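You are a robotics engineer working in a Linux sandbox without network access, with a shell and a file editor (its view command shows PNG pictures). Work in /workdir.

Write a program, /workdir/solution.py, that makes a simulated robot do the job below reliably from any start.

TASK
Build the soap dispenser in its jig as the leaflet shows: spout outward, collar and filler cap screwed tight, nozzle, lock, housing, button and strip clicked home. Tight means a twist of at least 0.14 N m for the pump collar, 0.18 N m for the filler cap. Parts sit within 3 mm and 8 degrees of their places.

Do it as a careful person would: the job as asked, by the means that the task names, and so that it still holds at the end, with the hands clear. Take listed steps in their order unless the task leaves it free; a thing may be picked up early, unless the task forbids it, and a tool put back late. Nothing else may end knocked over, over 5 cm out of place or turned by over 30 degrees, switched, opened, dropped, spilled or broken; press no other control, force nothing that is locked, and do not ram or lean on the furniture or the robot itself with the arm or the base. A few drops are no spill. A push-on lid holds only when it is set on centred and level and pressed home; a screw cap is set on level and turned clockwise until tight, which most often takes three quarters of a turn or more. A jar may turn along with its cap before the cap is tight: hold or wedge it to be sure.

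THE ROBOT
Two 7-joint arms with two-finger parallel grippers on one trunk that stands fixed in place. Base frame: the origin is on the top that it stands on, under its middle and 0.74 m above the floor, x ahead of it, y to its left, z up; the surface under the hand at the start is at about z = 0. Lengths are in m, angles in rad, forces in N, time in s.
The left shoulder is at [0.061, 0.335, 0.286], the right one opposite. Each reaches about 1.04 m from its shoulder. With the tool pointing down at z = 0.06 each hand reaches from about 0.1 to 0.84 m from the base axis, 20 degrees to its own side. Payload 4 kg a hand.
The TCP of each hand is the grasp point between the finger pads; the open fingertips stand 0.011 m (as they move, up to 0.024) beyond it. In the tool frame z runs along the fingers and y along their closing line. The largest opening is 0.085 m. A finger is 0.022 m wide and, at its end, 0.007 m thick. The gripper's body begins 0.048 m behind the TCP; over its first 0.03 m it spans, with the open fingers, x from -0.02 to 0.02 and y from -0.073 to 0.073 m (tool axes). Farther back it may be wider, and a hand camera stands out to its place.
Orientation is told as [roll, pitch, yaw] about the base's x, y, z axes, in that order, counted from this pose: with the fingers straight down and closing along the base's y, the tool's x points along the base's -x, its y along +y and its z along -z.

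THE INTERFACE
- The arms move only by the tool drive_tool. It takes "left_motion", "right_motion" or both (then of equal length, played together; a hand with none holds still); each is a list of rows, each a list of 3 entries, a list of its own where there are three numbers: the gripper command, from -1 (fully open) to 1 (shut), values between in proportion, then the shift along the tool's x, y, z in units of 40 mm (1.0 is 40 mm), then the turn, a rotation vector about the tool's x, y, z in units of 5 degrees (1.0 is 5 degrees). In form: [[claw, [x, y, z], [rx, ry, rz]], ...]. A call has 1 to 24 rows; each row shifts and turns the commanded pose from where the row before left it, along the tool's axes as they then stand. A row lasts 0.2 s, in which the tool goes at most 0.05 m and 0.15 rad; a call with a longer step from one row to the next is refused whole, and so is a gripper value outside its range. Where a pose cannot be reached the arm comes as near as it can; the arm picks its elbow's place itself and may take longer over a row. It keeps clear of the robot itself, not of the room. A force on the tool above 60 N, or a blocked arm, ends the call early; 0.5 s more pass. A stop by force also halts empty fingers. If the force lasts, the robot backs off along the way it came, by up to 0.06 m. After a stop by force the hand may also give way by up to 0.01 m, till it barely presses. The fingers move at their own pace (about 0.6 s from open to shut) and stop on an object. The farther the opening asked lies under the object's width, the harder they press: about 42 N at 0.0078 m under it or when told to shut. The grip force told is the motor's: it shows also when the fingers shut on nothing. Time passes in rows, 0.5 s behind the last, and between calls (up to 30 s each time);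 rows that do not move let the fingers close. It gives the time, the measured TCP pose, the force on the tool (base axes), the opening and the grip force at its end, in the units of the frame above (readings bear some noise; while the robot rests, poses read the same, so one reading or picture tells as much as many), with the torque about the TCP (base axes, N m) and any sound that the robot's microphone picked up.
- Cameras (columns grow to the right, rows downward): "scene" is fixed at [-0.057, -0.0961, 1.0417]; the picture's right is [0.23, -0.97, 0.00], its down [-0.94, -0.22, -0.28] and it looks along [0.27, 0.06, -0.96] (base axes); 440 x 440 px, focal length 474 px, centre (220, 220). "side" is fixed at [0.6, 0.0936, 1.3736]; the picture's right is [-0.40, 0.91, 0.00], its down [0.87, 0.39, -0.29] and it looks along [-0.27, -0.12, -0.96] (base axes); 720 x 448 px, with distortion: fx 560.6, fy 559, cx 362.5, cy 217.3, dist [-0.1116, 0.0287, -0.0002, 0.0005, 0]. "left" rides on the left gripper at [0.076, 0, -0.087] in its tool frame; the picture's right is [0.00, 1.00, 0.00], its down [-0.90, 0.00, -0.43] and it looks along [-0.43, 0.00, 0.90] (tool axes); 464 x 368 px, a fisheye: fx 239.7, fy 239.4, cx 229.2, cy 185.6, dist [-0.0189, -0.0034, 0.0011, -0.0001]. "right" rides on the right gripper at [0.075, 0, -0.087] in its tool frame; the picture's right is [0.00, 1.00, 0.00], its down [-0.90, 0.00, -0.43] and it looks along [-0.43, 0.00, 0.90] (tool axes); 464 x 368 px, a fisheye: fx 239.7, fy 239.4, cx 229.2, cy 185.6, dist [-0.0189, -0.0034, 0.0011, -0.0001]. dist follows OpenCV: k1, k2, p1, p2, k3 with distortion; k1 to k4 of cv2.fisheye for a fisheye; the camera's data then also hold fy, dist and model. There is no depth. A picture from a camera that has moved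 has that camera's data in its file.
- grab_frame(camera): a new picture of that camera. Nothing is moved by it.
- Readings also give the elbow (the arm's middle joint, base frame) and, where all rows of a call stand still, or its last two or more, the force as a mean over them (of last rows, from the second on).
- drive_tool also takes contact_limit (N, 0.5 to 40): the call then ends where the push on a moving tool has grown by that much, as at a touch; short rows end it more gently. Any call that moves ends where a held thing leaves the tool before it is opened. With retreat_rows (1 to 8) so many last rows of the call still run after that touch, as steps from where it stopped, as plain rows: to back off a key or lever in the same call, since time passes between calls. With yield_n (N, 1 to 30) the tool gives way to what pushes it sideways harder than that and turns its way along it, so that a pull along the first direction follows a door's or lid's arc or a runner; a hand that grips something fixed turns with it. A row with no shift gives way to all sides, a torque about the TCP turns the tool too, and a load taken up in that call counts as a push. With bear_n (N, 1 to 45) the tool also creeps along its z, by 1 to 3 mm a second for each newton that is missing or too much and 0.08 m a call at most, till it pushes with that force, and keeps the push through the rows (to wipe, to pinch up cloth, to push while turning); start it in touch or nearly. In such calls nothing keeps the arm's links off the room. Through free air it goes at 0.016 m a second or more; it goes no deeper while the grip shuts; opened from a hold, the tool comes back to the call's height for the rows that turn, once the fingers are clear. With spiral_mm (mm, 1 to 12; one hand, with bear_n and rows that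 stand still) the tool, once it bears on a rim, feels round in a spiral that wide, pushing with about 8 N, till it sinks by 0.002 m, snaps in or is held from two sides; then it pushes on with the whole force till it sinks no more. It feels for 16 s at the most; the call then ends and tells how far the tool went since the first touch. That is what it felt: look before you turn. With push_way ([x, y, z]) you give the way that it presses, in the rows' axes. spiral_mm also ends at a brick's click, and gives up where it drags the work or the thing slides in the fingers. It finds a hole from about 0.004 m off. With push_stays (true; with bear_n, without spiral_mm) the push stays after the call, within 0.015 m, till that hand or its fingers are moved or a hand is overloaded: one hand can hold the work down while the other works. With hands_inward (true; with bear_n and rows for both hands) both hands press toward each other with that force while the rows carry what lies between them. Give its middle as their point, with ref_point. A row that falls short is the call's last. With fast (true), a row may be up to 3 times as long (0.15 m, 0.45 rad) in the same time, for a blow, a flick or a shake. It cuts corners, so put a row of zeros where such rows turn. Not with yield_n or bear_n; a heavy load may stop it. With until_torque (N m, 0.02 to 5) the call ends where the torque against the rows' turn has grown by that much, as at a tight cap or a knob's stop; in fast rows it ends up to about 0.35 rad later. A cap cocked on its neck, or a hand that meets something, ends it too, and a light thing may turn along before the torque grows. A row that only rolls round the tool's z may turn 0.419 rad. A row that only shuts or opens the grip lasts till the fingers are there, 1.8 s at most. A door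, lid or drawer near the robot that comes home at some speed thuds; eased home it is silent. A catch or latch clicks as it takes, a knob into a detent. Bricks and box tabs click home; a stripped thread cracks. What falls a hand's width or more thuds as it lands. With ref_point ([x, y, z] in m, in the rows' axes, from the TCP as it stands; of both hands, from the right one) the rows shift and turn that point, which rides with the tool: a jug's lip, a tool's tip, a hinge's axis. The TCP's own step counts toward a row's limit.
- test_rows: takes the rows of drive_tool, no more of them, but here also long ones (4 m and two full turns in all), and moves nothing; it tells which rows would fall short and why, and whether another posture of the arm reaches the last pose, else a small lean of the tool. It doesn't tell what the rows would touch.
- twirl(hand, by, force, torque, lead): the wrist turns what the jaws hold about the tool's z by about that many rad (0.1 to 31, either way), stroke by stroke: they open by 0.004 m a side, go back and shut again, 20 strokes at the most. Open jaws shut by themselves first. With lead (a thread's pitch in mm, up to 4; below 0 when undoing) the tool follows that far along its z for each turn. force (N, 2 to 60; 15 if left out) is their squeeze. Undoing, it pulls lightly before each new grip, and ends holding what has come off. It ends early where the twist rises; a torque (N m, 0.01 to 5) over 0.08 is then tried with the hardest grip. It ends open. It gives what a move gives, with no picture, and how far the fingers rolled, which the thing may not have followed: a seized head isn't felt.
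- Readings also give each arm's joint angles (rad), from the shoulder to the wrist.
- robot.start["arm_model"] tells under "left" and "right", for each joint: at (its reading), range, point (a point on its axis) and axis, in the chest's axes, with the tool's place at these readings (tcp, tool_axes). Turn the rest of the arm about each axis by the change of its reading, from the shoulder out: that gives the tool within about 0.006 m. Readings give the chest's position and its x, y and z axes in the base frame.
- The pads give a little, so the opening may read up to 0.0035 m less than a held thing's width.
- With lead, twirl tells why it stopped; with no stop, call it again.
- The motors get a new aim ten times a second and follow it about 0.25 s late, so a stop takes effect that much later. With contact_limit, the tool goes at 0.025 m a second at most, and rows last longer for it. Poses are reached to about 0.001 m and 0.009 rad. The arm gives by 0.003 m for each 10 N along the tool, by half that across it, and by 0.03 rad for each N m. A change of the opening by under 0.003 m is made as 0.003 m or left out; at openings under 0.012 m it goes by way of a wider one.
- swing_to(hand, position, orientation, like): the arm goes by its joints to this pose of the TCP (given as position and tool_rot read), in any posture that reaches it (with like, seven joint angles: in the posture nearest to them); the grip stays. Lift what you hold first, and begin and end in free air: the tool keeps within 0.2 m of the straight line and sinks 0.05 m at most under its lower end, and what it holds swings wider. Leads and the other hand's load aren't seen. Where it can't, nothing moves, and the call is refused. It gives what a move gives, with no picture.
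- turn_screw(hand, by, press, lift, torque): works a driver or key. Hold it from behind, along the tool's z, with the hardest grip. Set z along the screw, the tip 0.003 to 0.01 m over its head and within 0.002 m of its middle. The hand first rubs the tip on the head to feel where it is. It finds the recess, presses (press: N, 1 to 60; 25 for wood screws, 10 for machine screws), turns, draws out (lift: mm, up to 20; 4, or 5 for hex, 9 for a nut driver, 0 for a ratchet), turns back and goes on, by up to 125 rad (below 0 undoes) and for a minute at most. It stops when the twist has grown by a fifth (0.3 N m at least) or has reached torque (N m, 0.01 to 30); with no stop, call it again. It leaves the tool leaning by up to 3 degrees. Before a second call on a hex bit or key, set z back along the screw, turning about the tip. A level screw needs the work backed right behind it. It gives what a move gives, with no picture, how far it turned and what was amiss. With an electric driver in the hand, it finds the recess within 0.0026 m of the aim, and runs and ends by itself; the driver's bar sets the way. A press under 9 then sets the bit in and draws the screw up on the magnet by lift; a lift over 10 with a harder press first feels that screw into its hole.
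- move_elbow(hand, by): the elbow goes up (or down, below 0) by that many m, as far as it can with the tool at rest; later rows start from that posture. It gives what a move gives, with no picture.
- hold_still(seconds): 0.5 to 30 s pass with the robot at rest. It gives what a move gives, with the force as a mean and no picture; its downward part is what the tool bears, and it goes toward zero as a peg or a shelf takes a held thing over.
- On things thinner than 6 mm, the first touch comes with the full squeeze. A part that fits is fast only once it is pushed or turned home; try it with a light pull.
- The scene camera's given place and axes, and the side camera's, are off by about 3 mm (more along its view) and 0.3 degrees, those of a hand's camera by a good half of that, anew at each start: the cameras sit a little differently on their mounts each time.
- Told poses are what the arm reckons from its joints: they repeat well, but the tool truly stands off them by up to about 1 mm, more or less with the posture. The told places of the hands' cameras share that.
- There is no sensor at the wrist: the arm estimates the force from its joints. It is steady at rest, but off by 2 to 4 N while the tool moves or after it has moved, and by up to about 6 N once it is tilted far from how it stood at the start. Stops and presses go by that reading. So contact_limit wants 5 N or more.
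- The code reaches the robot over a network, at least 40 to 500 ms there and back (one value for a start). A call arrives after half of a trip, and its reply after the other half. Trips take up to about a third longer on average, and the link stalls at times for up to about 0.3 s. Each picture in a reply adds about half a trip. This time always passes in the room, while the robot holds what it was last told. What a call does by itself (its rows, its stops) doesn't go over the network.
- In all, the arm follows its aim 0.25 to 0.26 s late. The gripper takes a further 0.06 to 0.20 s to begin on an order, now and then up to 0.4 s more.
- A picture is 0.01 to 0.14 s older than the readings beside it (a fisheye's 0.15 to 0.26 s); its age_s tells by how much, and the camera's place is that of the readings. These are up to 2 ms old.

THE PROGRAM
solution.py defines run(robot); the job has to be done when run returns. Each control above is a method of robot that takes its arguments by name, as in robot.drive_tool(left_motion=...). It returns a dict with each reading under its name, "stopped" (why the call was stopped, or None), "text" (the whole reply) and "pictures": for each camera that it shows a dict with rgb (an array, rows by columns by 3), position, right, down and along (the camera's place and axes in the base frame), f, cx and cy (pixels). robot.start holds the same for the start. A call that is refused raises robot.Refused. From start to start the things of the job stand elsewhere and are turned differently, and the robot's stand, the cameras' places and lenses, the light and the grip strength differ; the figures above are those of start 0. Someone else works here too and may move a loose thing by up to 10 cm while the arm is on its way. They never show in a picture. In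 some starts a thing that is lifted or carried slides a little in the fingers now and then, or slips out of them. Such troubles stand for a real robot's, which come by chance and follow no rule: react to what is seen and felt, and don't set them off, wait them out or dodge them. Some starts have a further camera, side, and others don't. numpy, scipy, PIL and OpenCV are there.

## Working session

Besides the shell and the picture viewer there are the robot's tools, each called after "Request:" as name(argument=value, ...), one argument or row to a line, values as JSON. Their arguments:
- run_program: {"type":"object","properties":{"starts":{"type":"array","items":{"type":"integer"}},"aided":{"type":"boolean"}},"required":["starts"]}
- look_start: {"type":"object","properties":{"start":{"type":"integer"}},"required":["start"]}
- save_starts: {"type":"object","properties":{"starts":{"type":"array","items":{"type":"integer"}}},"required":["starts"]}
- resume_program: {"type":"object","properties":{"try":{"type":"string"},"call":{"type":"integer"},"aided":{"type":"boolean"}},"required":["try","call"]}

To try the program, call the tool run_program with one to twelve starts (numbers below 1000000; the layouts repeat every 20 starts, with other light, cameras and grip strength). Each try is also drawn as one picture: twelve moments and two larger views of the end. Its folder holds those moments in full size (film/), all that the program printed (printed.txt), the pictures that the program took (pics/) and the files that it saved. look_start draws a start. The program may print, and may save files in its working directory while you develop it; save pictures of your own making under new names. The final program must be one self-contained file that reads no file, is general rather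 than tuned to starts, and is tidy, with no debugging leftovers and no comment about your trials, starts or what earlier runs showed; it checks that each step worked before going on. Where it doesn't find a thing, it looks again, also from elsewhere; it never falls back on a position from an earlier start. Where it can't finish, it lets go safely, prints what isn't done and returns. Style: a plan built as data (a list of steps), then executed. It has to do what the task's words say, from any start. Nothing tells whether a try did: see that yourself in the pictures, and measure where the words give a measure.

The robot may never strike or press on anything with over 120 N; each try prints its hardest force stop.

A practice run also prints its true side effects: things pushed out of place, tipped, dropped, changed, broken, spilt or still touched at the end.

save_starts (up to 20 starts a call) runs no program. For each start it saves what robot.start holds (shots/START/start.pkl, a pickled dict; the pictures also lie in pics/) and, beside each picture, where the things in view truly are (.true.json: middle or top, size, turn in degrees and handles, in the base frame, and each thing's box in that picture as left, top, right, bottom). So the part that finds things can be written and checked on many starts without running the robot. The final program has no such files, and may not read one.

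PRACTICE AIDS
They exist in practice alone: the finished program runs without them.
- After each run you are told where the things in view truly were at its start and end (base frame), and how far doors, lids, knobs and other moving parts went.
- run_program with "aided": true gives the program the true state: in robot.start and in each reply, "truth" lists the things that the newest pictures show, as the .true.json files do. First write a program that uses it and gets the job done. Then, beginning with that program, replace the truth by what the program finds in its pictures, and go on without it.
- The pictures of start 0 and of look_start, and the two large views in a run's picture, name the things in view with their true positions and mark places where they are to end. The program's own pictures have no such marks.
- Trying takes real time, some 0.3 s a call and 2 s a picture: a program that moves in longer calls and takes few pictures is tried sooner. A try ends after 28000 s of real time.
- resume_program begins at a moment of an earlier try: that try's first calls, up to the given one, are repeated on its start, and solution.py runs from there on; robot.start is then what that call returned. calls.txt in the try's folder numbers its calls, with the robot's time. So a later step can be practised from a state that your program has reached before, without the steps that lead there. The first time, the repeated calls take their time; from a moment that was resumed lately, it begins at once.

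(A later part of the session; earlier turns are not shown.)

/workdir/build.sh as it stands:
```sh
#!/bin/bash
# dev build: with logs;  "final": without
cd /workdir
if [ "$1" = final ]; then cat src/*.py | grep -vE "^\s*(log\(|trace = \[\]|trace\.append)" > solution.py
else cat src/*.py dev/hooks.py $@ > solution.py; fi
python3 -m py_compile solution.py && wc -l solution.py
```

```bash
cd /workdir; cat dev/hooks.py; ./build.sh final; python3 -m pyflakes solution.py 2>&1 | head; awk 'length>120 {print FILENAME": "FNR}' solution.py; grep -n "#" solution.py | grep -v "# ------" ; ./build.sh
```

```text
import pickle, time
np.set_printoptions(suppress=True,linewidth=220)
LOG=open('log.txt','a'); TRUTH={}; NOW={'t':0,'n':0,'pics':0}; SHOTS=[]; HELD=[]
def log(*a):
    print('%d/%d/%.0f'%(NOW['n'],NOW['pics'],NOW['t']),*[np.round(x,3 if abs(x).max()<1 else 2) if isinstance(x,np.ndarray) else (round(float(x),4) if isinstance(x,float) else x) for x in a],file=LOG,flush=True)
def error(part,pose):
    t=TRUTH.get(part.name)
    if t is None: return ''
    return 'ERR %s tilt %s/%.0f yaw %.0f'%(np.round((pose(part.shape.middle)-t['centre'])/MM,1),t['tilt'],np.arccos(np.clip(pose.R[2,2],-1,1))/DEG,wrap(pose.yaw-(t['yaw']+90)*DEG,2*np.pi/(part.ways or 360))/DEG)
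_call=Rig.call
def call(self,control,**k):
    r=_call(self,control,**k); NOW['n']+=1; NOW['t']=r.get('t',NOW['t'])
    if control=='grab_frame':
        NOW['pics']+=1; TRUTH.clear()
        for t in r.get('truth',[]): TRUTH[t['name']]=t
        a=self.arms[k['camera']]; SHOTS.append((NOW['n'],k['camera'],a.pose.p,a.pose.R,a.width,a.mount.p,a.mount.R,a.load and (a.load.part.name,a.load.pose.p,a.load.pose.R),r.get('truth')))
        pickle.dump(SHOTS,open('shots.pkl','wb'))
    elif control!='test_rows':
        for a in self.arms.values():
            if a.load: HELD.append((NOW['n'],NOW['t'],control,a.hand,a.load.part.name,a.pose.p,a.pose.R,a.width,a.force,a.load.pose.p,a.load.pose.R,a.joints,a.reading('gripper_force'),next((t for t in r.get('truth',[]) if t['name']==a.load.part.name),None)))
        if 'left the tool' in r['text'] or NOW['n']%20==0: pickle.dump(HELD,open('held.pkl','wb'))
        e=' | '.join(l for l in r['text'].split('\n') if l and not l.startswith(('t:','left_','right_','chest','left joints','right joints','hardest press','stops so far')))
        if e: log('   >',control,e[:200])
    return r
Rig.call=call
BENCHES=[]
_li,_lf=Locator.__init__,Locator.fits
def li(self,spotters,bench,part): self.bench=bench; _li(self,spotters,bench,part)
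def lf(self,place):
    bench,part,spotters=self.bench,self.part,self.spotters
    BENCHES.append(dict(pic=NOW['pics'],n=len(spotters),part=part.name,place=place,board=(bench.board.p,bench.board.R),plate=(bench.plate.p,bench.plate.R),leaflet=bench.leaflet and (bench.leaflet.p,bench.leaflet.R),
        loose={q.name:(P.p,P.R) for q,P in bench.loose.items()},seated=[q.name for q in bench.seated],views=[s.view.number for s in spotters],record=RECORD[-1]))
    pickle.dump(BENCHES,open('benches.pkl','wb'))
    return _lf(self,place)
Locator.__init__,Locator.fits=li,lf
_look=Arm.look
def look(self):
    v=_look(self); v.number=NOW['pics']; return v
Arm.look=look
RECORD=[[]]
_js=Scout.jig_spotters
def jig_spotters(self):
    RECORD.append([v.number for v in self.record]); return _js(self)
Scout.jig_spotters=jig_spotters
2221 solution.py
python3.13: No module named pyflakes
2287 solution.py
```

Request:
run_program(
  starts=[200,201,202,203,204,205,206,207,208,209,210,211],
)

```text
start 200: the program ran to its end; ended at 1858 s after 866 calls; force stops 0; side effects: none; picture: runs/028_start200/film.png
truly, at the start (base frame, m): pump body middle [0.218, -0.02, 0.02], turned -31.0 degrees; check valve middle [0.219, 0.149, 0.011], turned -120.0 degrees; pump spring middle [0.464, 0.053, 0.011], turned -167.0 degrees; blue piston middle [0.46, 0.148, 0.02], turned 69.0 degrees; tank seal middle [0.286, -0.347, 0.005], turned -14.0 degrees; soap tank middle [0.394, -0.316, 0.028], turned 88.0 degrees; filler sieve middle [0.135, -0.109, 0.011], turned 161.0 degrees; pump collar middle [0.242, 0.051, 0.007], turned -132.0 degrees; soap nozzle middle [0.371, 0.204, 0.006], turned 105.0 degrees; lock barrel middle [0.311, 0.231, 0.009], turned 124.0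 degrees; pump housing middle [0.303, 0.305, 0.024], turned -139.0 degrees; push button middle [0.521, 0.17, 0.008], turned -31.0 degrees; filler cap middle [0.292, -0.29, 0.009], turned 78.0 degrees; front strip middle [0.194, -0.316, 0.006], turned -49.0 degrees; leaflet middle [0.641, -0.152, 0.133], turned -90.0 degrees; back plate middle [0.366, -0.07, 0.024], turned -90.0 degrees
truly, at the end (base frame, m): pump body middle [0.366, 0.0, 0.034], turned 0.0 degrees; check valve middle [0.365, 0.0, 0.029], turned -113.0 degrees; pump spring middle [0.366, 0.0, 0.033], turned -157.0 degrees; blue piston middle [0.366, 0.0, 0.063], turned 69.0 degrees; tank seal middle [0.366, -0.059, 0.019], turned -18.0 degrees; soap tank middle [0.366, -0.102, 0.052], turned -89.0 degrees; filler sieve middle [0.367, -0.142, 0.077], turned 162.0 degrees; pump collar middle [0.366, 0.0, 0.05], turned -131.0 degrees; soap nozzle middle [0.366, 0.049, 0.027], turned -92.0 degrees; lock barrel middle [0.367, -0.182, 0.031], turned 106.0 degrees; pump housing middle [0.366, 0.001, 0.038], turned -180.0 degrees; push button middle [0.366, 0.0, 0.08], turned -30.0 degrees; filler cap middle [0.367, -0.143, 0.081], turned -113.0 degrees; front strip middle [0.366, -0.079, 0.07], turned -90.0 degrees; pressure gauge middle [0.396, -0.51, 0.026], turned -90.0 degrees
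soap tank: it seems to have shifted in the fingers
The dispenser is built.

start 201: the program ran to its end; ended at 2559 s after 1365 calls; force stops 0; side effects: none; picture: runs/028_start201/film.png
truly, at the start (base frame, m): pump body middle [0.266, 0.34, 0.02], turned -52.0 degrees; check valve middle [0.257, -0.079, 0.011], turned 90.0 degrees; pump spring middle [0.308, 0.055, 0.011], turned -13.0 degrees; blue piston middle [0.29, 0.27, 0.02], turned 24.0 degrees; tank seal middle [0.515, -0.363, 0.005], turned -66.0 degrees; soap tank middle [0.485, -0.258, 0.028], turned 171.0 degrees; filler sieve middle [0.342, -0.228, 0.011], turned -23.0 degrees; pump collar middle [0.519, 0.023, 0.007], turned -77.0 degrees; soap nozzle middle [0.323, 0.318, 0.006], turned 168.0 degrees; lock barrel middle [0.279, -0.187, 0.009], turned -111.0 degrees; pump housing middle [0.498, 0.236, 0.024], turned -99.0 degrees; push button middle [0.546, 0.106, 0.008], turned -172.0 degrees; filler cap middle [0.276, -0.017, 0.009], turned 2.0 degrees; front strip middle [0.526, -0.082, 0.006], turned 133.0 degrees; back plate middle [0.416, -0.02, 0.024], turned -90.0 degrees; leaflet middle [0.691, 0.007, 0.133], turned -92.0 degrees
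truly, at the end (base frame, m): pump body middle [0.415, 0.05, 0.034], turned -90.0 degrees; check valve middle [0.415, 0.05, 0.029], turned 91.0 degrees; pump spring middle [0.416, 0.051, 0.033], turned -23.0 degrees; blue piston middle [0.415, 0.05, 0.063], turned 27.0 degrees; tank seal middle [0.416, -0.009, 0.019], turned -61.0 degrees; soap tank middle [0.416, -0.053, 0.052], turned -90.0 degrees; filler sieve middle [0.416, -0.093, 0.077], turned -21.0 degrees; pump collar middle [0.415, 0.05, 0.05], turned -53.0 degrees; soap nozzle middle [0.416, 0.099, 0.027], turned -91.0 degrees; lock barrel middle [0.416, -0.133, 0.03], turned 6.0 degrees; pump housing middle [0.416, 0.05, 0.038], turned -90.0 degrees; push button middle [0.415, 0.05, 0.08], turned 143.0 degrees; filler cap middle [0.416, -0.094, 0.081], turned 169.0 degrees; front strip middle [0.416, -0.03, 0.07], turned 90.0 degrees; pressure gauge middle [0.446, -0.46, 0.026], turned -90.0 degrees; hose tail middle [0.346, -0.435, 0.02], turned -90.0 degrees
lock barrel: the fingers did not close on it as expected
pump collar: it slipped in the fingers
pump collar: it slipped in the fingers
pump housing: it slipped in the fingers
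pump housing: it seems to have shifted in the fingers
pump housing: it does not go into its seat
soap tank: it does not go into its seat
front strip: it slipped in the fingers
The dispenser is built.

start 202: the program ran to its end; ended at 1915 s after 900 calls; force stops 0; side effects: none; picture: runs/028_start202/film.png
truly, at the start (base frame, m): pump body middle [0.094, 0.029, 0.02], turned -169.0 degrees; check valve middle [0.167, 0.164, 0.011], turned 108.0 degrees; pump spring middle [0.367, 0.208, 0.011], turned -35.0 degrees; blue piston middle [0.237, -0.165, 0.02], turned -79.0 degrees; tank seal middle [0.437, -0.21, 0.005], turned 117.0 degrees; soap tank middle [0.211, 0.02, 0.028], turned 39.0 degrees; filler sieve middle [0.173, -0.207, 0.011], turned 175.0 degrees; pump collar middle [0.19, 0.266, 0.007], turned 28.0 degrees; soap nozzle middle [0.211, 0.173, 0.006], turned 52.0 degrees; lock barrel middle [0.477, 0.011, 0.009], turned -55.0 degrees; pump housing middle [0.547, 0.26, 0.024], turned -55.0 degrees; push button middle [0.408, 0.339, 0.008], turned 80.0 degrees; filler cap middle [0.47, -0.101, 0.009], turned -88.0 degrees; front strip middle [0.403, -0.288, 0.006], turned -135.0 degrees; leaflet middle [0.64, -0.02, 0.133], turned -90.0 degrees; back plate middle [0.366, -0.02, 0.024], turned -90.0 degrees
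truly, at the end (base frame, m): pump body middle [0.365, 0.051, 0.034], turned -180.0 degrees; check valve middle [0.365, 0.05, 0.029], turned 101.0 degrees; pump spring middle [0.365, 0.05, 0.033], turned -35.0 degrees; blue piston middle [0.365, 0.05, 0.063], turned -81.0 degrees; tank seal middle [0.366, -0.009, 0.019], turned 125.0 degrees; soap tank middle [0.366, -0.052, 0.052], turned -89.0 degrees; filler sieve middle [0.366, -0.092, 0.077], turned 160.0 degrees; pump collar middle [0.365, 0.051, 0.05], turned 51.0 degrees; soap nozzle middle [0.365, 0.099, 0.027], turned -89.0 degrees; lock barrel middle [0.366, -0.132, 0.031], turned -87.0 degrees; pump housing middle [0.366, 0.051, 0.038], turned -90.0 degrees; push button middle [0.365, 0.05, 0.08], turned 79.0 degrees; filler cap middle [0.366, -0.093, 0.081], turned 81.0 degrees; front strip middle [0.366, -0.029, 0.07], turned -90.0 degrees; pressure gauge middle [0.396, -0.46, 0.026], turned -90.0 degrees
tank seal: the fingers did not close on it as expected
soap tank: it seems to have shifted in the fingers
The dispenser is built.

start 203: the program ran to its end; ended at 1592 s after 876 calls; force stops 0; side effects: none; picture: runs/028_start203/film.png
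truly, at the start (base frame, m): pump body middle [0.273, 0.165, 0.02], turned -104.0 degrees; check valve middle [0.44, -0.106, 0.011], turned 67.0 degrees; pump spring middle [0.454, 0.125, 0.011], turned -45.0 degrees; blue piston middle [0.51, -0.103, 0.02], turned 27.0 degrees; tank seal middle [0.155, -0.24, 0.005], turned -44.0 degrees; soap tank middle [0.288, -0.34, 0.028], turned 55.0 degrees; filler sieve middle [0.188, -0.184, 0.011], turned 19.0 degrees; pump collar middle [0.278, 0.242, 0.007], turned 80.0 degrees; soap nozzle middle [0.497, 0.178, 0.006], turned -120.0 degrees; lock barrel middle [0.493, -0.193, 0.009], turned 156.0 degrees; pump housing middle [0.351, 0.164, 0.024], turned 70.0 degrees; push button middle [0.144, 0.252, 0.008], turned 91.0 degrees; filler cap middle [0.155, -0.077, 0.009], turned -167.0 degrees; front strip middle [0.398, -0.421, 0.006], turned -149.0 degrees; leaflet middle [0.643, -0.095, 0.133], turned -91.0 degrees; pressure gauge middle [0.396, -0.51, 0.026], turned -90.0 degrees
truly, at the end (base frame, m): pump body middle [0.366, 0.0, 0.034], turned -180.0 degrees; check valve middle [0.366, 0.0, 0.029], turned 152.0 degrees; pump spring middle [0.366, 0.0, 0.033], turned -58.0 degrees; blue piston middle [0.366, 0.0, 0.063], turned 25.0 degrees; tank seal middle [0.366, -0.059, 0.019], turned 3.0 degrees; soap tank middle [0.366, -0.102, 0.052], turned -90.0 degrees; filler sieve middle [0.366, -0.143, 0.077], turned 19.0 degrees; pump collar middle [0.366, 0.0, 0.05], turned 19.0 degrees; soap nozzle middle [0.365, 0.049, 0.027], turned -91.0 degrees; lock barrel middle [0.366, -0.182, 0.031], turned 75.0 degrees; pump housing middle [0.366, 0.001, 0.038], turned 90.0 degrees; push button middle [0.366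, 0.0, 0.08], turned 123.0 degrees; filler cap middle [0.366, -0.143, 0.081], turned 1.0 degrees; front strip middle [0.366, -0.079, 0.07], turned -90.0 degrees; pressure gauge middle [0.396, -0.51, 0.026], turned -90.0 degrees
pump collar: the fingers did not close on it as expected
The dispenser is built.

start 204: the program ran to its end; ended at 2018 s after 1023 calls; force stops 0; side effects: none; picture: runs/028_start204/film.png
truly, at the start (base frame, m): pump body middle [0.47, 0.311, 0.02], turned -127.0 degrees; check valve middle [0.365, 0.298, 0.011], turned -87.0 degrees; pump spring middle [0.501, 0.007, 0.011], turned -75.0 degrees; blue piston middle [0.229, 0.384, 0.02], turned 109.0 degrees; tank seal middle [0.154, 0.012, 0.005], turned -84.0 degrees; soap tank middle [0.241, 0.033, 0.028], turned 104.0 degrees; filler sieve middle [0.307, -0.139, 0.011], turned 93.0 degrees; pump collar middle [0.334, 0.348, 0.007], turned 93.0 degrees; soap nozzle middle [0.543, 0.277, 0.006], turned 45.0 degrees; lock barrel middle [0.372, -0.131, 0.009], turned -116.0 degrees; pump housing middle [0.547, 0.153, 0.024], turned 24.0 degrees; push button middle [0.173, 0.289, 0.008], turned 88.0 degrees; filler cap middle [0.276, 0.167, 0.009], turned -107.0 degrees; front strip middle [0.539, -0.183, 0.006], turned 11.0 degrees; back plate middle [0.416, 0.08, 0.024], turned -90.0 degrees; leaflet middle [0.699, 0.064, 0.133], turned -89.0 degrees
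truly, at the end (base frame, m): pump body middle [0.415, 0.15, 0.034], turned -180.0 degrees; check valve middle [0.416, 0.15, 0.029], turned -88.0 degrees; pump spring middle [0.416, 0.15, 0.033], turned -78.0 degrees; tank seal middle [0.416, 0.091, 0.019], turned -126.0 degrees; soap tank middle [0.416, 0.048, 0.052], turned -90.0 degrees; filler sieve middle [0.416, 0.007, 0.077], turned 89.0 degrees; pump collar middle [0.415, 0.15, 0.05], turned 93.0 degrees; soap nozzle middle [0.415, 0.199, 0.027], turned -89.0 degrees; lock barrel middle [0.416, -0.033, 0.03], turned 142.0 degrees; pump housing middle [0.416, 0.15, 0.038], turned 0.0 degrees; push button middle [0.416, 0.15, 0.08], turned 73.0 degrees; filler cap middle [0.416, 0.007, 0.081], turned 60.0 degrees; front strip middle [0.415, 0.07, 0.07], turned 90.0 degrees; pressure gauge middle [0.446, -0.36, 0.026], turned -90.0 degrees; hose tail middle [0.346, -0.393, 0.02], turned -90.0 degrees; hose tail middle [0.346, -0.451, 0.02], turned -90.0 degrees
tank seal: it slipped in the fingers
tank seal: it is nowhere to be seen
lock barrel: the fingers did not close on it as expected
The dispenser is built.

start 205: the program ran to its end; ended at 1105 s after 577 calls; force stops 0; side effects: none; picture: runs/028_start205/film.png
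truly, at the start (base frame, m): pump body middle [0.369, 0.371, 0.02], turned -65.0 degrees; check valve middle [0.171, 0.061, 0.011], turned -47.0 degrees; pump spring middle [0.155, -0.009, 0.011], turned -87.0 degrees; blue piston middle [0.365, 0.311, 0.02], turned 50.0 degrees; tank seal middle [0.106, 0.133, 0.005], turned 83.0 degrees; soap tank middle [0.212, -0.274, 0.028], turned -54.0 degrees; filler sieve middle [0.07, -0.196, 0.011], turned 148.0 degrees; pump collar middle [0.055, 0.131, 0.007], turned 59.0 degrees; soap nozzle middle [0.163, 0.157, 0.006], turned -128.0 degrees; lock barrel middle [0.142, -0.052, 0.009], turned -159.0 degrees; pump housing middle [0.16, 0.273, 0.024], turned 19.0 degrees; push button middle [0.225, 0.393, 0.008], turned 99.0 degrees; filler cap middle [0.061, -0.072, 0.009], turned -179.0 degrees; front strip middle [0.095, -0.139, 0.006], turned -13.0 degrees; leaflet middle [0.48, -0.081, 0.133], turned -103.0 degrees; back plate middle [0.266, 0.03, 0.024], turned -90.0 degrees
truly, at the end (base frame, m): pump body middle [0.266, 0.099, 0.034], turned -90.0 degrees; check valve middle [0.266, 0.099, 0.029], turned -51.0 degrees; pump spring middle [0.266, 0.099, 0.033], turned -49.0 degrees; blue piston middle [0.266, 0.099, 0.063], turned 50.0 degrees; tank seal middle [0.265, 0.04, 0.019], turned 68.0 degrees; soap tank middle [0.212, -0.274, 0.028], turned -54.0 degrees; filler sieve middle [0.07, -0.196, 0.011], turned 148.0 degrees; pump collar middle [0.082, 0.04, 0.007], turned 56.0 degrees; soap nozzle middle [0.266, 0.148, 0.027], turned -90.0 degrees; lock barrel middle [0.266, -0.083, 0.03], turned 62.0 degrees; pump housing middle [0.16, 0.273, 0.024], turned 19.0 degrees; push button middle [0.225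, 0.393, 0.008], turned 99.0 degrees; filler cap middle [0.061, -0.072, 0.009], turned -179.0 degrees; front strip middle [0.095, -0.139, 0.006], turned -13.0 degrees; back plate middle [0.266, 0.03, 0.024], turned -90.0 degrees; pressure gauge middle [0.296, -0.41, 0.026], turned -90.0 degrees
pump collar: the fingers did not close on it as expected
pump collar: there is no clear way for the left hand
pump collar: there is no clear way for the left hand
pump collar: there is no clear way for the left hand
pump collar: there is no clear way for the left hand
pump collar: there is no clear way for the left hand
pump collar: there is no clear way for the left hand
pump collar: there is no clear way for the left hand
pump collar: there is no clear way for the left hand
pump collar: there is no clear way for the left hand
pump collar: there is no clear way for the left hand
pump collar: there is no clear way for the left hand
hands: there is no clear way for the left hand
hands: there is no clear way for the left hand
hands: there is no clear way for the left hand
hands: there is no clear way for the left hand
hands: there is no clear way for the left hand
hands: there is no clear way for the left hand
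hands: there is no clear way for the left hand
hands: there is no clear way for the left hand
hands: there is no clear way for the left hand
hands: there is no clear way for the left hand
hands: there is no clear way for the left hand
hands: there is no clear way for the left hand
Not done: pump collar, pump housing, push button, soap tank, front strip, filler sieve, filler cap

start 206: the program ran to its end; ended at 2157 s after 1191 calls; force stops 0; side effects: none; picture: runs/028_start206/film.png
truly, at the start (base frame, m): pump body middle [0.36, 0.014, 0.02], turned -86.0 degrees; check valve middle [0.346, 0.302, 0.011], turned -75.0 degrees; pump spring middle [0.101, 0.219, 0.011], turned -81.0 degrees; blue piston middle [0.29, -0.234, 0.02], turned 45.0 degrees; tank seal middle [0.174, -0.231, 0.005], turned -63.0 degrees; soap tank middle [0.346, -0.347, 0.028], turned 68.0 degrees; filler sieve middle [0.073, -0.114, 0.011], turned -117.0 degrees; pump collar middle [0.166, 0.177, 0.007], turned -56.0 degrees; soap nozzle middle [0.293, 0.261, 0.006], turned -19.0 degrees; lock barrel middle [0.266, 0.183, 0.009], turned -69.0 degrees; pump housing middle [0.137, -0.014, 0.024], turned 159.0 degrees; push button middle [0.081, 0.143, 0.008], turned -66.0 degrees; filler cap middle [0.112, -0.251, 0.009], turned 149.0 degrees; front strip middle [0.364, -0.173, 0.006], turned -31.0 degrees; leaflet middle [0.529, -0.06, 0.133], turned -87.0 degrees; pressure gauge middle [0.296, -0.46, 0.026], turned -90.0 degrees
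truly, at the end (base frame, m): pump body middle [0.265, 0.051, 0.034], turned -90.0 degrees; check valve middle [0.266, 0.051, 0.029], turned -80.0 degrees; pump spring middle [0.265, 0.051, 0.033], turned -37.0 degrees; blue piston middle [0.265, 0.051, 0.063], turned 42.0 degrees; tank seal middle [0.266, -0.009, 0.019], turned -85.0 degrees; soap tank middle [0.266, -0.052, 0.052], turned -90.0 degrees; filler sieve middle [0.266, -0.092, 0.077], turned 166.0 degrees; pump collar middle [0.265, 0.051, 0.05], turned -54.0 degrees; soap nozzle middle [0.265, 0.099, 0.028], turned -91.0 degrees; lock barrel middle [0.266, -0.132, 0.03], turned 117.0 degrees; pump housing middle [0.266, 0.051, 0.038], turned 91.0 degrees; push button middle [0.265, 0.051, 0.08], turned -96.0 degrees; filler cap middle [0.266, -0.093, 0.081], turned -26.0 degrees; front strip middle [0.266, -0.029, 0.07], turned -90.0 degrees; pressure gauge middle [0.296, -0.46, 0.026], turned -90.0 degrees
tank seal: it slipped in the fingers
soap tank: it does not go into its seat
soap tank: it seems to have shifted in the fingers
filler cap: it slipped in the fingers
The dispenser is built.

start 207: the program ran to its end; ended at 1974 s after 916 calls; force stops 0; side effects: none; picture: runs/028_start207/film.png
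truly, at the start (base frame, m): pump body middle [0.366, 0.229, 0.02], turned -120.0 degrees; check valve middle [0.339, 0.086, 0.011], turned 73.0 degrees; pump spring middle [0.457, 0.282, 0.011], turned 167.0 degrees; blue piston middle [0.538, 0.184, 0.02], turned -126.0 degrees; tank seal middle [0.528, -0.162, 0.005], turned 149.0 degrees; soap tank middle [0.483, -0.286, 0.028], turned -1.0 degrees; filler sieve middle [0.258, -0.267, 0.011], turned -64.0 degrees; pump collar middle [0.512, 0.271, 0.007], turned 120.0 degrees; soap nozzle middle [0.254, 0.186, 0.006], turned -22.0 degrees; lock barrel middle [0.547, 0.028, 0.009], turned -62.0 degrees; pump housing middle [0.342, 0.305, 0.024], turned 81.0 degrees; push button middle [0.534, 0.34, 0.008], turned 31.0 degrees; filler cap middle [0.242, -0.106, 0.009], turned -89.0 degrees; front strip middle [0.286, -0.195, 0.006], turned 70.0 degrees; back plate middle [0.416, 0.03, 0.024], turned -90.0 degrees; leaflet middle [0.689, -0.005, 0.133], turned -92.0 degrees
truly, at the end (base frame, m): pump body middle [0.415, 0.1, 0.034], turned -90.0 degrees; check valve middle [0.415, 0.1, 0.029], turned 145.0 degrees; pump spring middle [0.415, 0.1, 0.033], turned 158.0 degrees; blue piston middle [0.415, 0.1, 0.063], turned 116.0 degrees; tank seal middle [0.416, 0.04, 0.019], turned 151.0 degrees; soap tank middle [0.416, -0.003, 0.052], turned -90.0 degrees; filler sieve middle [0.416, -0.043, 0.077], turned -45.0 degrees; pump collar middle [0.415, 0.1, 0.05], turned 120.0 degrees; soap nozzle middle [0.415, 0.149, 0.027], turned -89.0 degrees; lock barrel middle [0.416, -0.083, 0.03], turned -106.0 degrees; pump housing middle [0.416, 0.1, 0.038], turned 90.0 degrees; push button middle [0.415, 0.1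, 0.08], turned 30.0 degrees; filler cap middle [0.416, -0.044, 0.081], turned 80.0 degrees; front strip middle [0.415, 0.02, 0.07], turned 90.0 degrees; pressure gauge middle [0.446, -0.41, 0.026], turned -90.0 degrees; hose tail middle [0.346, -0.385, 0.02], turned -90.0 degrees
blue piston: it slipped in the fingers
pump housing: it seems to have shifted in the fingers
The dispenser is built.

start 208: the program ran to its end; ended at 1843 s after 932 calls; force stops 0; side effects: none; picture: runs/028_start208/film.png
truly, at the start (base frame, m): pump body middle [0.079, 0.241, 0.02], turned 80.0 degrees; check valve middle [0.406, 0.131, 0.011], turned 158.0 degrees; pump spring middle [0.227, -0.048, 0.011], turned -117.0 degrees; blue piston middle [0.445, 0.078, 0.02], turned 67.0 degrees; tank seal middle [0.438, -0.144, 0.005], turned 96.0 degrees; soap tank middle [0.147, -0.105, 0.028], turned 69.0 degrees; filler sieve middle [0.051, -0.224, 0.011], turned 113.0 degrees; pump collar middle [0.221, 0.231, 0.007], turned 20.0 degrees; soap nozzle middle [0.32, 0.2, 0.006], turned -32.0 degrees; lock barrel middle [0.453, -0.232, 0.009], turned 0.0 degrees; pump housing middle [0.1, 0.036, 0.024], turned 7.0 degrees; push button middle [0.365, 0.277, 0.008], turned -80.0 degrees; filler cap middle [0.315, -0.321, 0.009], turned -110.0 degrees; front strip middle [0.433, -0.047, 0.006], turned -162.0 degrees; leaflet middle [0.587, 0.013, 0.133], turned -90.0 degrees; pressure gauge middle [0.346, -0.46, 0.026], turned -90.0 degrees
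truly, at the end (base frame, m): pump body middle [0.315, 0.051, 0.034], turned -180.0 degrees; check valve middle [0.315, 0.051, 0.029], turned 157.0 degrees; blue piston middle [0.315, 0.05, 0.063], turned 63.0 degrees; tank seal middle [0.316, -0.009, 0.019], turned 93.0 degrees; soap tank middle [0.316, -0.052, 0.052], turned -90.0 degrees; filler sieve middle [0.315, -0.093, 0.077], turned 142.0 degrees; pump collar middle [0.315, 0.051, 0.05], turned 19.0 degrees; soap nozzle middle [0.315, 0.099, 0.027], turned -90.0 degrees; lock barrel middle [0.316, -0.132, 0.031], turned 112.0 degrees; pump housing middle [0.316, 0.05, 0.038], turned 0.0 degrees; push button middle [0.315, 0.05, 0.08], turned -80.0 degrees; filler cap middle [0.316, -0.093, 0.081], turned 56.0 degrees; front strip middle [0.316, -0.03, 0.07], turned -90.0 degrees; pressure gauge middle [0.346, -0.46, 0.026], turned -90.0 degrees
pump body: the fingers cannot get at it
The dispenser is built.

start 209: the program ran to its end; ended at 2197 s after 1222 calls; force stops 0; side effects: none; picture: runs/028_start209/film.png
truly, at the start (base frame, m): pump body middle [0.075, 0.123, 0.02], turned 84.0 degrees; check valve middle [0.166, 0.095, 0.011], turned -4.0 degrees; pump spring middle [0.159, 0.3, 0.011], turned -122.0 degrees; blue piston middle [0.169, -0.189, 0.02], turned -163.0 degrees; tank seal middle [0.413, 0.07, 0.005], turned -62.0 degrees; soap tank middle [0.233, -0.281, 0.028], turned -51.0 degrees; filler sieve middle [0.412, -0.106, 0.011], turned 103.0 degrees; pump collar middle [0.12, 0.044, 0.007], turned 145.0 degrees; soap nozzle middle [0.263, 0.277, 0.006], turned 117.0 degrees; lock barrel middle [0.177, -0.073, 0.009], turned 95.0 degrees; pump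 housing middle [0.417, 0.261, 0.024], turned 100.0 degrees; push button middle [0.303, 0.37, 0.008], turned -115.0 degrees; filler cap middle [0.414, 0.009, 0.009], turned -157.0 degrees; front strip middle [0.139, -0.14, 0.006], turned -174.0 degrees; back plate middle [0.316, 0.03, 0.024], turned -90.0 degrees; leaflet middle [0.576, -0.028, 0.133], turned -93.0 degrees
truly, at the end (base frame, m): pump body middle [0.315, 0.1, 0.034], turned 90.0 degrees; check valve middle [0.315, 0.1, 0.029], turned -13.0 degrees; pump spring middle [0.316, 0.099, 0.033], turned -89.0 degrees; blue piston middle [0.315, 0.099, 0.063], turned -177.0 degrees; tank seal middle [0.316, 0.04, 0.019], turned -59.0 degrees; soap tank middle [0.316, -0.003, 0.052], turned -89.0 degrees; filler sieve middle [0.315, -0.044, 0.077], turned 90.0 degrees; pump collar middle [0.315, 0.1, 0.05], turned 145.0 degrees; soap nozzle middle [0.315, 0.148, 0.027], turned -90.0 degrees; lock barrel middle [0.316, -0.083, 0.03], turned 105.0 degrees; pump housing middle [0.315, 0.1, 0.038], turned 90.0 degrees; push button middle [0.315, 0.099, 0.08], turned -116.0 degrees; filler cap middle [0.316, -0.044, 0.081], turned -33.0 degrees; front strip middle [0.315, 0.019, 0.07], turned -89.0 degrees; pressure gauge middle [0.346, -0.41, 0.026], turned -90.0 degrees
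lock barrel: it slipped in the fingers
lock barrel: it slipped in the fingers
soap tank: it does not go into its seat
front strip: it slipped in the fingers
front strip: the fingers did not close on it as expected
The dispenser is built.

start 210: the program ran to its end; ended at 1848 s after 939 calls; force stops 0; side effects: none; picture: runs/028_start210/film.png
truly, at the start (base frame, m): pump body middle [0.396, 0.254, 0.02], turned -6.0 degrees; check valve middle [0.279, 0.013, 0.011], turned 70.0 degrees; pump spring middle [0.491, 0.351, 0.011], turned -69.0 degrees; blue piston middle [0.49, 0.275, 0.02], turned -79.0 degrees; tank seal middle [0.345, -0.18, 0.005], turned 68.0 degrees; soap tank middle [0.462, -0.29, 0.028], turned -18.0 degrees; filler sieve middle [0.35, -0.01, 0.011], turned 11.0 degrees; pump collar middle [0.318, 0.333, 0.007], turned 102.0 degrees; soap nozzle middle [0.197, 0.199, 0.006], turned -174.0 degrees; lock barrel middle [0.289, 0.149, 0.009], turned 95.0 degrees; pump housing middle [0.526, 0.042, 0.024], turned -176.0 degrees; push button middle [0.435, 0.408, 0.008], turned -38.0 degrees; filler cap middle [0.192, 0.003, 0.009], turned -140.0 degrees; front strip middle [0.53, -0.112, 0.006], turned -103.0 degrees; back plate middle [0.416, 0.03, 0.024], turned -90.0 degrees; leaflet middle [0.669, 0.095, 0.133], turned -90.0 degrees
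truly, at the end (base frame, m): pump body middle [0.416, 0.1, 0.034], turned 1.0 degrees; check valve middle [0.416, 0.101, 0.029], turned 75.0 degrees; pump spring middle [0.417, 0.1, 0.033], turned -68.0 degrees; blue piston middle [0.416, 0.1, 0.063], turned -79.0 degrees; tank seal middle [0.416, 0.041, 0.019], turned 60.0 degrees; soap tank middle [0.416, -0.002, 0.052], turned -90.0 degrees; filler sieve middle [0.416, -0.042, 0.077], turned 99.0 degrees; pump collar middle [0.416, 0.1, 0.05], turned 103.0 degrees; soap nozzle middle [0.415, 0.149, 0.027], turned -89.0 degrees; lock barrel middle [0.416, -0.083, 0.031], turned -77.0 degrees; pump housing middle [0.416, 0.1, 0.038], turned -180.0 degrees; push button middle [0.416, 0.1, 0.08], turned -38.0 degrees; filler cap middle [0.416, -0.043, 0.081], turned 28.0 degrees; front strip middle [0.415, 0.021, 0.07], turned -90.0 degrees; pressure gauge middle [0.446, -0.41, 0.026], turned -90.0 degrees; hose tail middle [0.346, -0.385, 0.02], turned -90.0 degrees
tank seal: the fingers did not close on it as expected
tank seal: it slipped in the fingers
The dispenser is built.

start 211: the program ran to its end; ended at 1634 s after 917 calls; force stops 0; side effects: none; picture: runs/028_start211/film.png
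truly, at the start (base frame, m): pump body middle [0.276, 0.229, 0.02], turned -58.0 degrees; check valve middle [0.551, -0.072, 0.011], turned -115.0 degrees; pump spring middle [0.238, 0.085, 0.011], turned 165.0 degrees; blue piston middle [0.182, 0.016, 0.02], turned 23.0 degrees; tank seal middle [0.548, 0.058, 0.005], turned 8.0 degrees; soap tank middle [0.105, -0.188, 0.028], turned -7.0 degrees; filler sieve middle [0.449, -0.265, 0.011], turned -11.0 degrees; pump collar middle [0.265, 0.16, 0.007], turned 37.0 degrees; soap nozzle middle [0.18, 0.279, 0.006], turned -46.0 degrees; lock barrel middle [0.419, -0.211, 0.009], turned 8.0 degrees; pump housing middle [0.467, 0.347, 0.024], turned 27.0 degrees; push button middle [0.307, 0.318, 0.008], turned -83.0 degrees; filler cap middle [0.63, -0.218, 0.009], turned -17.0 degrees; front strip middle [0.378, -0.285, 0.006], turned -3.0 degrees; pressure gauge middle [0.446, -0.46, 0.026], turned -90.0 degrees; hose tail middle [0.346, -0.435, 0.02], turned -90.0 degrees
truly, at the end (base frame, m): pump body middle [0.415, 0.051, 0.034], turned -90.0 degrees; check valve middle [0.416, 0.051, 0.029], turned -118.0 degrees; pump spring middle [0.416, 0.051, 0.033], turned 160.0 degrees; blue piston middle [0.415, 0.051, 0.063], turned 27.0 degrees; tank seal middle [0.416, -0.009, 0.019], turned 1.0 degrees; soap tank middle [0.416, -0.052, 0.052], turned -90.0 degrees; filler sieve middle [0.416, -0.092, 0.077], turned -12.0 degrees; pump collar middle [0.415, 0.051, 0.05], turned 37.0 degrees; soap nozzle middle [0.415, 0.099, 0.027], turned -90.0 degrees; lock barrel middle [0.417, -0.132, 0.03], turned -1.0 degrees; pump housing middle [0.416, 0.051, 0.038], turned 0.0 degrees; push button middle [0.415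, 0.051, 0.08], turned -82.0 degrees; filler cap middle [0.416, -0.093, 0.081], turned 147.0 degrees; front strip middle [0.416, -0.029, 0.07], turned 90.0 degrees; pressure gauge middle [0.446, -0.46, 0.026], turned -90.0 degrees; hose tail middle [0.346, -0.435, 0.02], turned -90.0 degrees
tank seal: the fingers did not close on it as expected
The dispenser is built.
```

```bash
cd /workdir; tail -n 75 runs/028_start205/log.txt | cut -c1-260 | head -n 60
```

```text
376/49/672    host [-0.023 -0.236  0.     0.    -0.     0.435] sup 0.7286 165
377/49/672 travel left rows 1 4 1 z 0.115 0.115 [0.266 0.099 0.099] 89.7385 0.0 [ 1.04  0.35 -0.06  2.41  0.05  0.38  0.42] [ 0.84  0.32  0.    2.22 -0.    0.6   0.73]
382/50/678    plate [-0.723  0.023 -0.185] -0.1653 sup 0.6575 1054
382/50/678    host [ 0.19 -0.53 -0.    0.    0.   -1.69] sup 0.7055 114
382/50/678    again [-0.664 -0.273  0.   ] pose [-0.033 -0.498 -0.006] 
390/50/688       38:37.8[0.1,0.2](-0,1,-1) 35:35.2[0.2,-0.0](-0,0,-1) 32:32.4[0.1,0.1](-1,1,2) 29:28.6[-0.0,0.1](-1,1,-0) 26:25.5[0.1,-0.0](-1,-0,-1) 23:21.8[0.1,-0.3](-2,-0,0) 22:20.9[0.3,-0.0](-2,0,-0) 
395/50/693 travel left rows 1 2 1 z 0.1204 0.16 [0.266 0.03  0.16 ] 90.0 0.0 [ 0.82  0.31 -0.03  2.22  0.02  0.61  0.71] [0.97 0.32 0.   2.   0.   0.82 0.6 ]
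402/52/709    in place check valve 0.0 0 
402/52/709 travel left swing 1 30 1 z 0.16 0.115 [0.205 0.04  0.11 ] 45.0 0.0 [ 0.98  0.32  0.01  2.   -0.    0.81 -2.53] [1.11 0.35 0.   2.18 0.   0.61 1.25]
406/53/724 inspect pump spring [1.22] 
406/53/724 pick pump spring left  [ 0.155 -0.009  0.039] 45.0 0.0 0.0319 0.0159
408/53/726 travel left rows 1 2 1 z 0.11 0.0883 [ 0.155 -0.009  0.088] 45.0 0.0 [ 1.06  0.36 -0.07  2.19  0.05  0.59  1.2 ] [ 1.3   0.45  0.    2.13 -0.    0.56  1.06]
411/53/732    width 0.0163 0.0159 17.3 [-0.022  0.213 -0.079]
413/54/733    held [-1.42  0.11  0.45] sup 0.6337 
415/54/734 travel left rows 1 6 1 z 0.07 0.08 [0.18  0.099 0.08 ] 89.8347 0.0 [ 1.26  0.53 -0.04  2.15  0.06  0.46  1.  ] [ 1.09  0.35  0.    2.41 -0.    0.38  0.48]
419/55/738    beside 0.6158 [ 0.638 -0.124  0.127] 
419/55/738    plate [ 1.1   0.03 -0.71] -0.2941 sup 0.662 1083
419/55/738    host [ 0.113 -0.274  0.     0.    -0.    -0.085] sup 0.7362 165
420/55/738 travel left rows 1 4 1 z 0.115 0.115 [0.267 0.099 0.1  ] 89.7011 0.0 [ 1.23  0.35  0.17  2.41 -0.15  0.39  0.64] [0.84 0.32 0.   2.22 0.   0.6  0.73]
425/56/744    plate [-0.648 -0.128  0.232] -0.1973 sup 0.6859 1056
425/56/744    host [ 0.37 -0.61  0.    0.    0.   -1.09] sup 0.6959 115
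425/56/744    again [-0.51  -0.463  0.   ] pose [-0.004  0.016 -0.205] 
436/56/757       36:35.4[0.1,0.1](-1,0,-1) 34:33.3[0.3,0.4](-1,-0,-1) 32:31.3[0.1,0.8](-1,0,-0) 30:30.0[0.0,0.6](-1,1,-0) 28:27.3[0.6,0.4](-1,0,-0) 26:26.0[0.6,0.1](-2,0,-0) 24:23.3[0.4,0.4](-2,0,-0) 22:20.9[0.4,-0.0](-3,1,0) 20:18.8[0.3,-0.1](-2,1,-0) 19:17.9
441/56/762 travel left rows 1 2 1 z 0.1208 0.16 [0.266 0.03  0.16 ] 90.0 0.0 [ 1.02  0.31  0.23  2.22 -0.12  0.62  0.87] [0.97 0.32 0.   2.   0.   0.82 0.6 ]
448/58/778    in place pump spring 0.9663 89 
448/58/778 travel left swing 1 24 1 z 0.16 0.115 [0.366 0.382 0.11 ] 90.0 0.0 [ 1.    0.32  0.04  2.   -0.02  0.81 -2.52] [-0.17  0.32  0.    2.22  0.    0.6   1.74]
452/59/794 inspect blue piston [1.44] 
452/59/794 pick blue piston left  [0.364 0.31  0.05 ] 90.0 0.0 0.0241 0.0081
454/59/796 travel left rows 1 2 1 z 0.11 0.0903 [0.364 0.31  0.09 ] 90.0 0.0 [-0.2   0.34 -0.03  2.23  0.01  0.57  1.73] [ 0.06  0.38  0.    2.27 -0.    0.49  1.51]
457/59/801    width 0.0079 0.0081 35.7 [0.224 0.035 0.214]
459/60/802    held [-0.993 -0.047  0.421] sup 0.5804 
461/60/804 travel left rows 1 7 1 z 0.085 0.095 [0.353 0.139 0.095] 89.8027 0.0 [ 0.02  0.44 -0.04  2.29  0.04  0.41  1.47] [0.58 0.43 0.   2.13 0.   0.58 1.  ]
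465/61/808    beside 0.6434 [-0.565  0.24   0.076] 
465/61/808    plate [-0.135  0.06  -0.386] -0.0909 sup 0.7136 1103
465/61/808    host [ 0.31 -0.36  0.    0.    0.   -1.26] sup 0.7547 169
466/61/808 travel left rows 1 4 1 z 0.13 0.13 [0.266 0.098 0.111] 89.837 0.0 [ 0.56  0.43 -0.02  2.13  0.02  0.58  0.98] [ 0.84  0.29  0.    2.2  -0.    0.65  0.73]
471/62/813    plate [0.203 0.157 0.115] -0.1956 sup 0.6715 1025
471/62/813    host [ 0.22 -0.53 -0.    0.   -0.    1.06] sup 0.6949 118
471/62/813    again [ 0.232 -0.017  0.   ] pose [-0.035 -0.44   0.647] 
479/62/824       14:14.6[-0.2,-0.2](-2,-1,0) 11:11.1[-0.2,0.1](-2,-1,0) 8:8.6[0.0,0.1](-1,-0,1) 5:4.9[0.0,-0.2](-1,-0,-1) 2:1.1[-0.1,0.1](-1,0,-0) -1:-0.5[0.1,-0.0](-1,0,3) -3:-0.8[0.3,-0.1](-2,1,8) 
484/62/830 travel left rows 1 2 1 z 0.132 0.16 [0.266 0.03  0.16 ] 90.0 0.0 [ 0.76  0.29 -0.09  2.2   0.04  0.65  0.7 ] [0.97 0.32 0.   2.   0.   0.82 0.6 ]
491/64/844    in place blue piston 1.0 170 
491/64/844 travel left swing 1 24 1 z 0.16 0.33 [0.27 0.12 0.33] 90.0 0.0 [ 0.98  0.32  0.02  2.   -0.01  0.81 -2.53] [ 0.79 -0.02  0.    1.81  0.    1.36  0.79]
493/64/860 travel left rows 1 1 1 z 0.33 0.33 [0.27 0.12 0.33] 90.0 0.0 [ 0.72 -0.02 -0.06  1.81 -0.    1.36  0.79] [ 0.79 -0.02  0.    1.81  0.    1.36  0.79]
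494/64/860 travel left rows 1 1 1 z 0.33 0.33 [0.27 0.12 0.33] 90.0 0.0 [ 0.72 -0.02 -0.06  1.81 -0.    1.36  0.79] [ 0.79 -0.02  0.    1.81  0.    1.36  0.79]
494/64/860 travel left swing 1 9 1 z 0.33 0.19 [0.006 0.182 0.19 ] 135.0 0.0 [ 0.72 -0.02 -0.06  1.81 -0.    1.36  0.79] [ 1.92 -0.21  0.    2.46  0.    0.89 -1.13]
497/65/870 inspect pump collar [1.61] 
497/65/870 pick pump collar left moving [0.061 0.131 0.026] -180.0 35.0 0.0494 0.0334
498/65/876 travel left swing 1 6 5 z 0.19 0.13 [0.061 0.131 0.089] -180.0 35.0 [ 1.79 -0.2  -0.1   2.46 -0.02  0.89 -1.09] [ 1.26  0.09  0.    2.48 -0.    0.57 -1.26]
502/65/886    width 0.0305 0.0334 0.1 [ 0.268 -0.092 -0.113]
504/65/889 TROUBLE pump collar the fingers did not close on it as expected
507/65/893 travel left swing 5 4 1 z 0.13 0.155 [-0.012  0.149  0.155] 165.0 0.0 [ 0.79  0.38 -0.05  2.4  -0.56  0.88 -0.36] [ 1.95 -0.01  0.    2.46  0.    0.69 -1.69]
511/66/928 TROUBLE pump collar there is no clear way for the left hand
513/66/940 TROUBLE pump collar there is no clear way for the left hand
515/66/950 TROUBLE pump collar there is no clear way for the left hand
517/66/961 TROUBLE pump collar there is no clear way for the left hand
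519/66/972 TROUBLE pump collar there is no clear way for the left hand
521/66/983 TROUBLE pump collar there is no clear way for the left hand
523/66/994 TROUBLE pump collar there is no clear way for the left hand
525/66/1004 TROUBLE pump collar there is no clear way for the left hand
```

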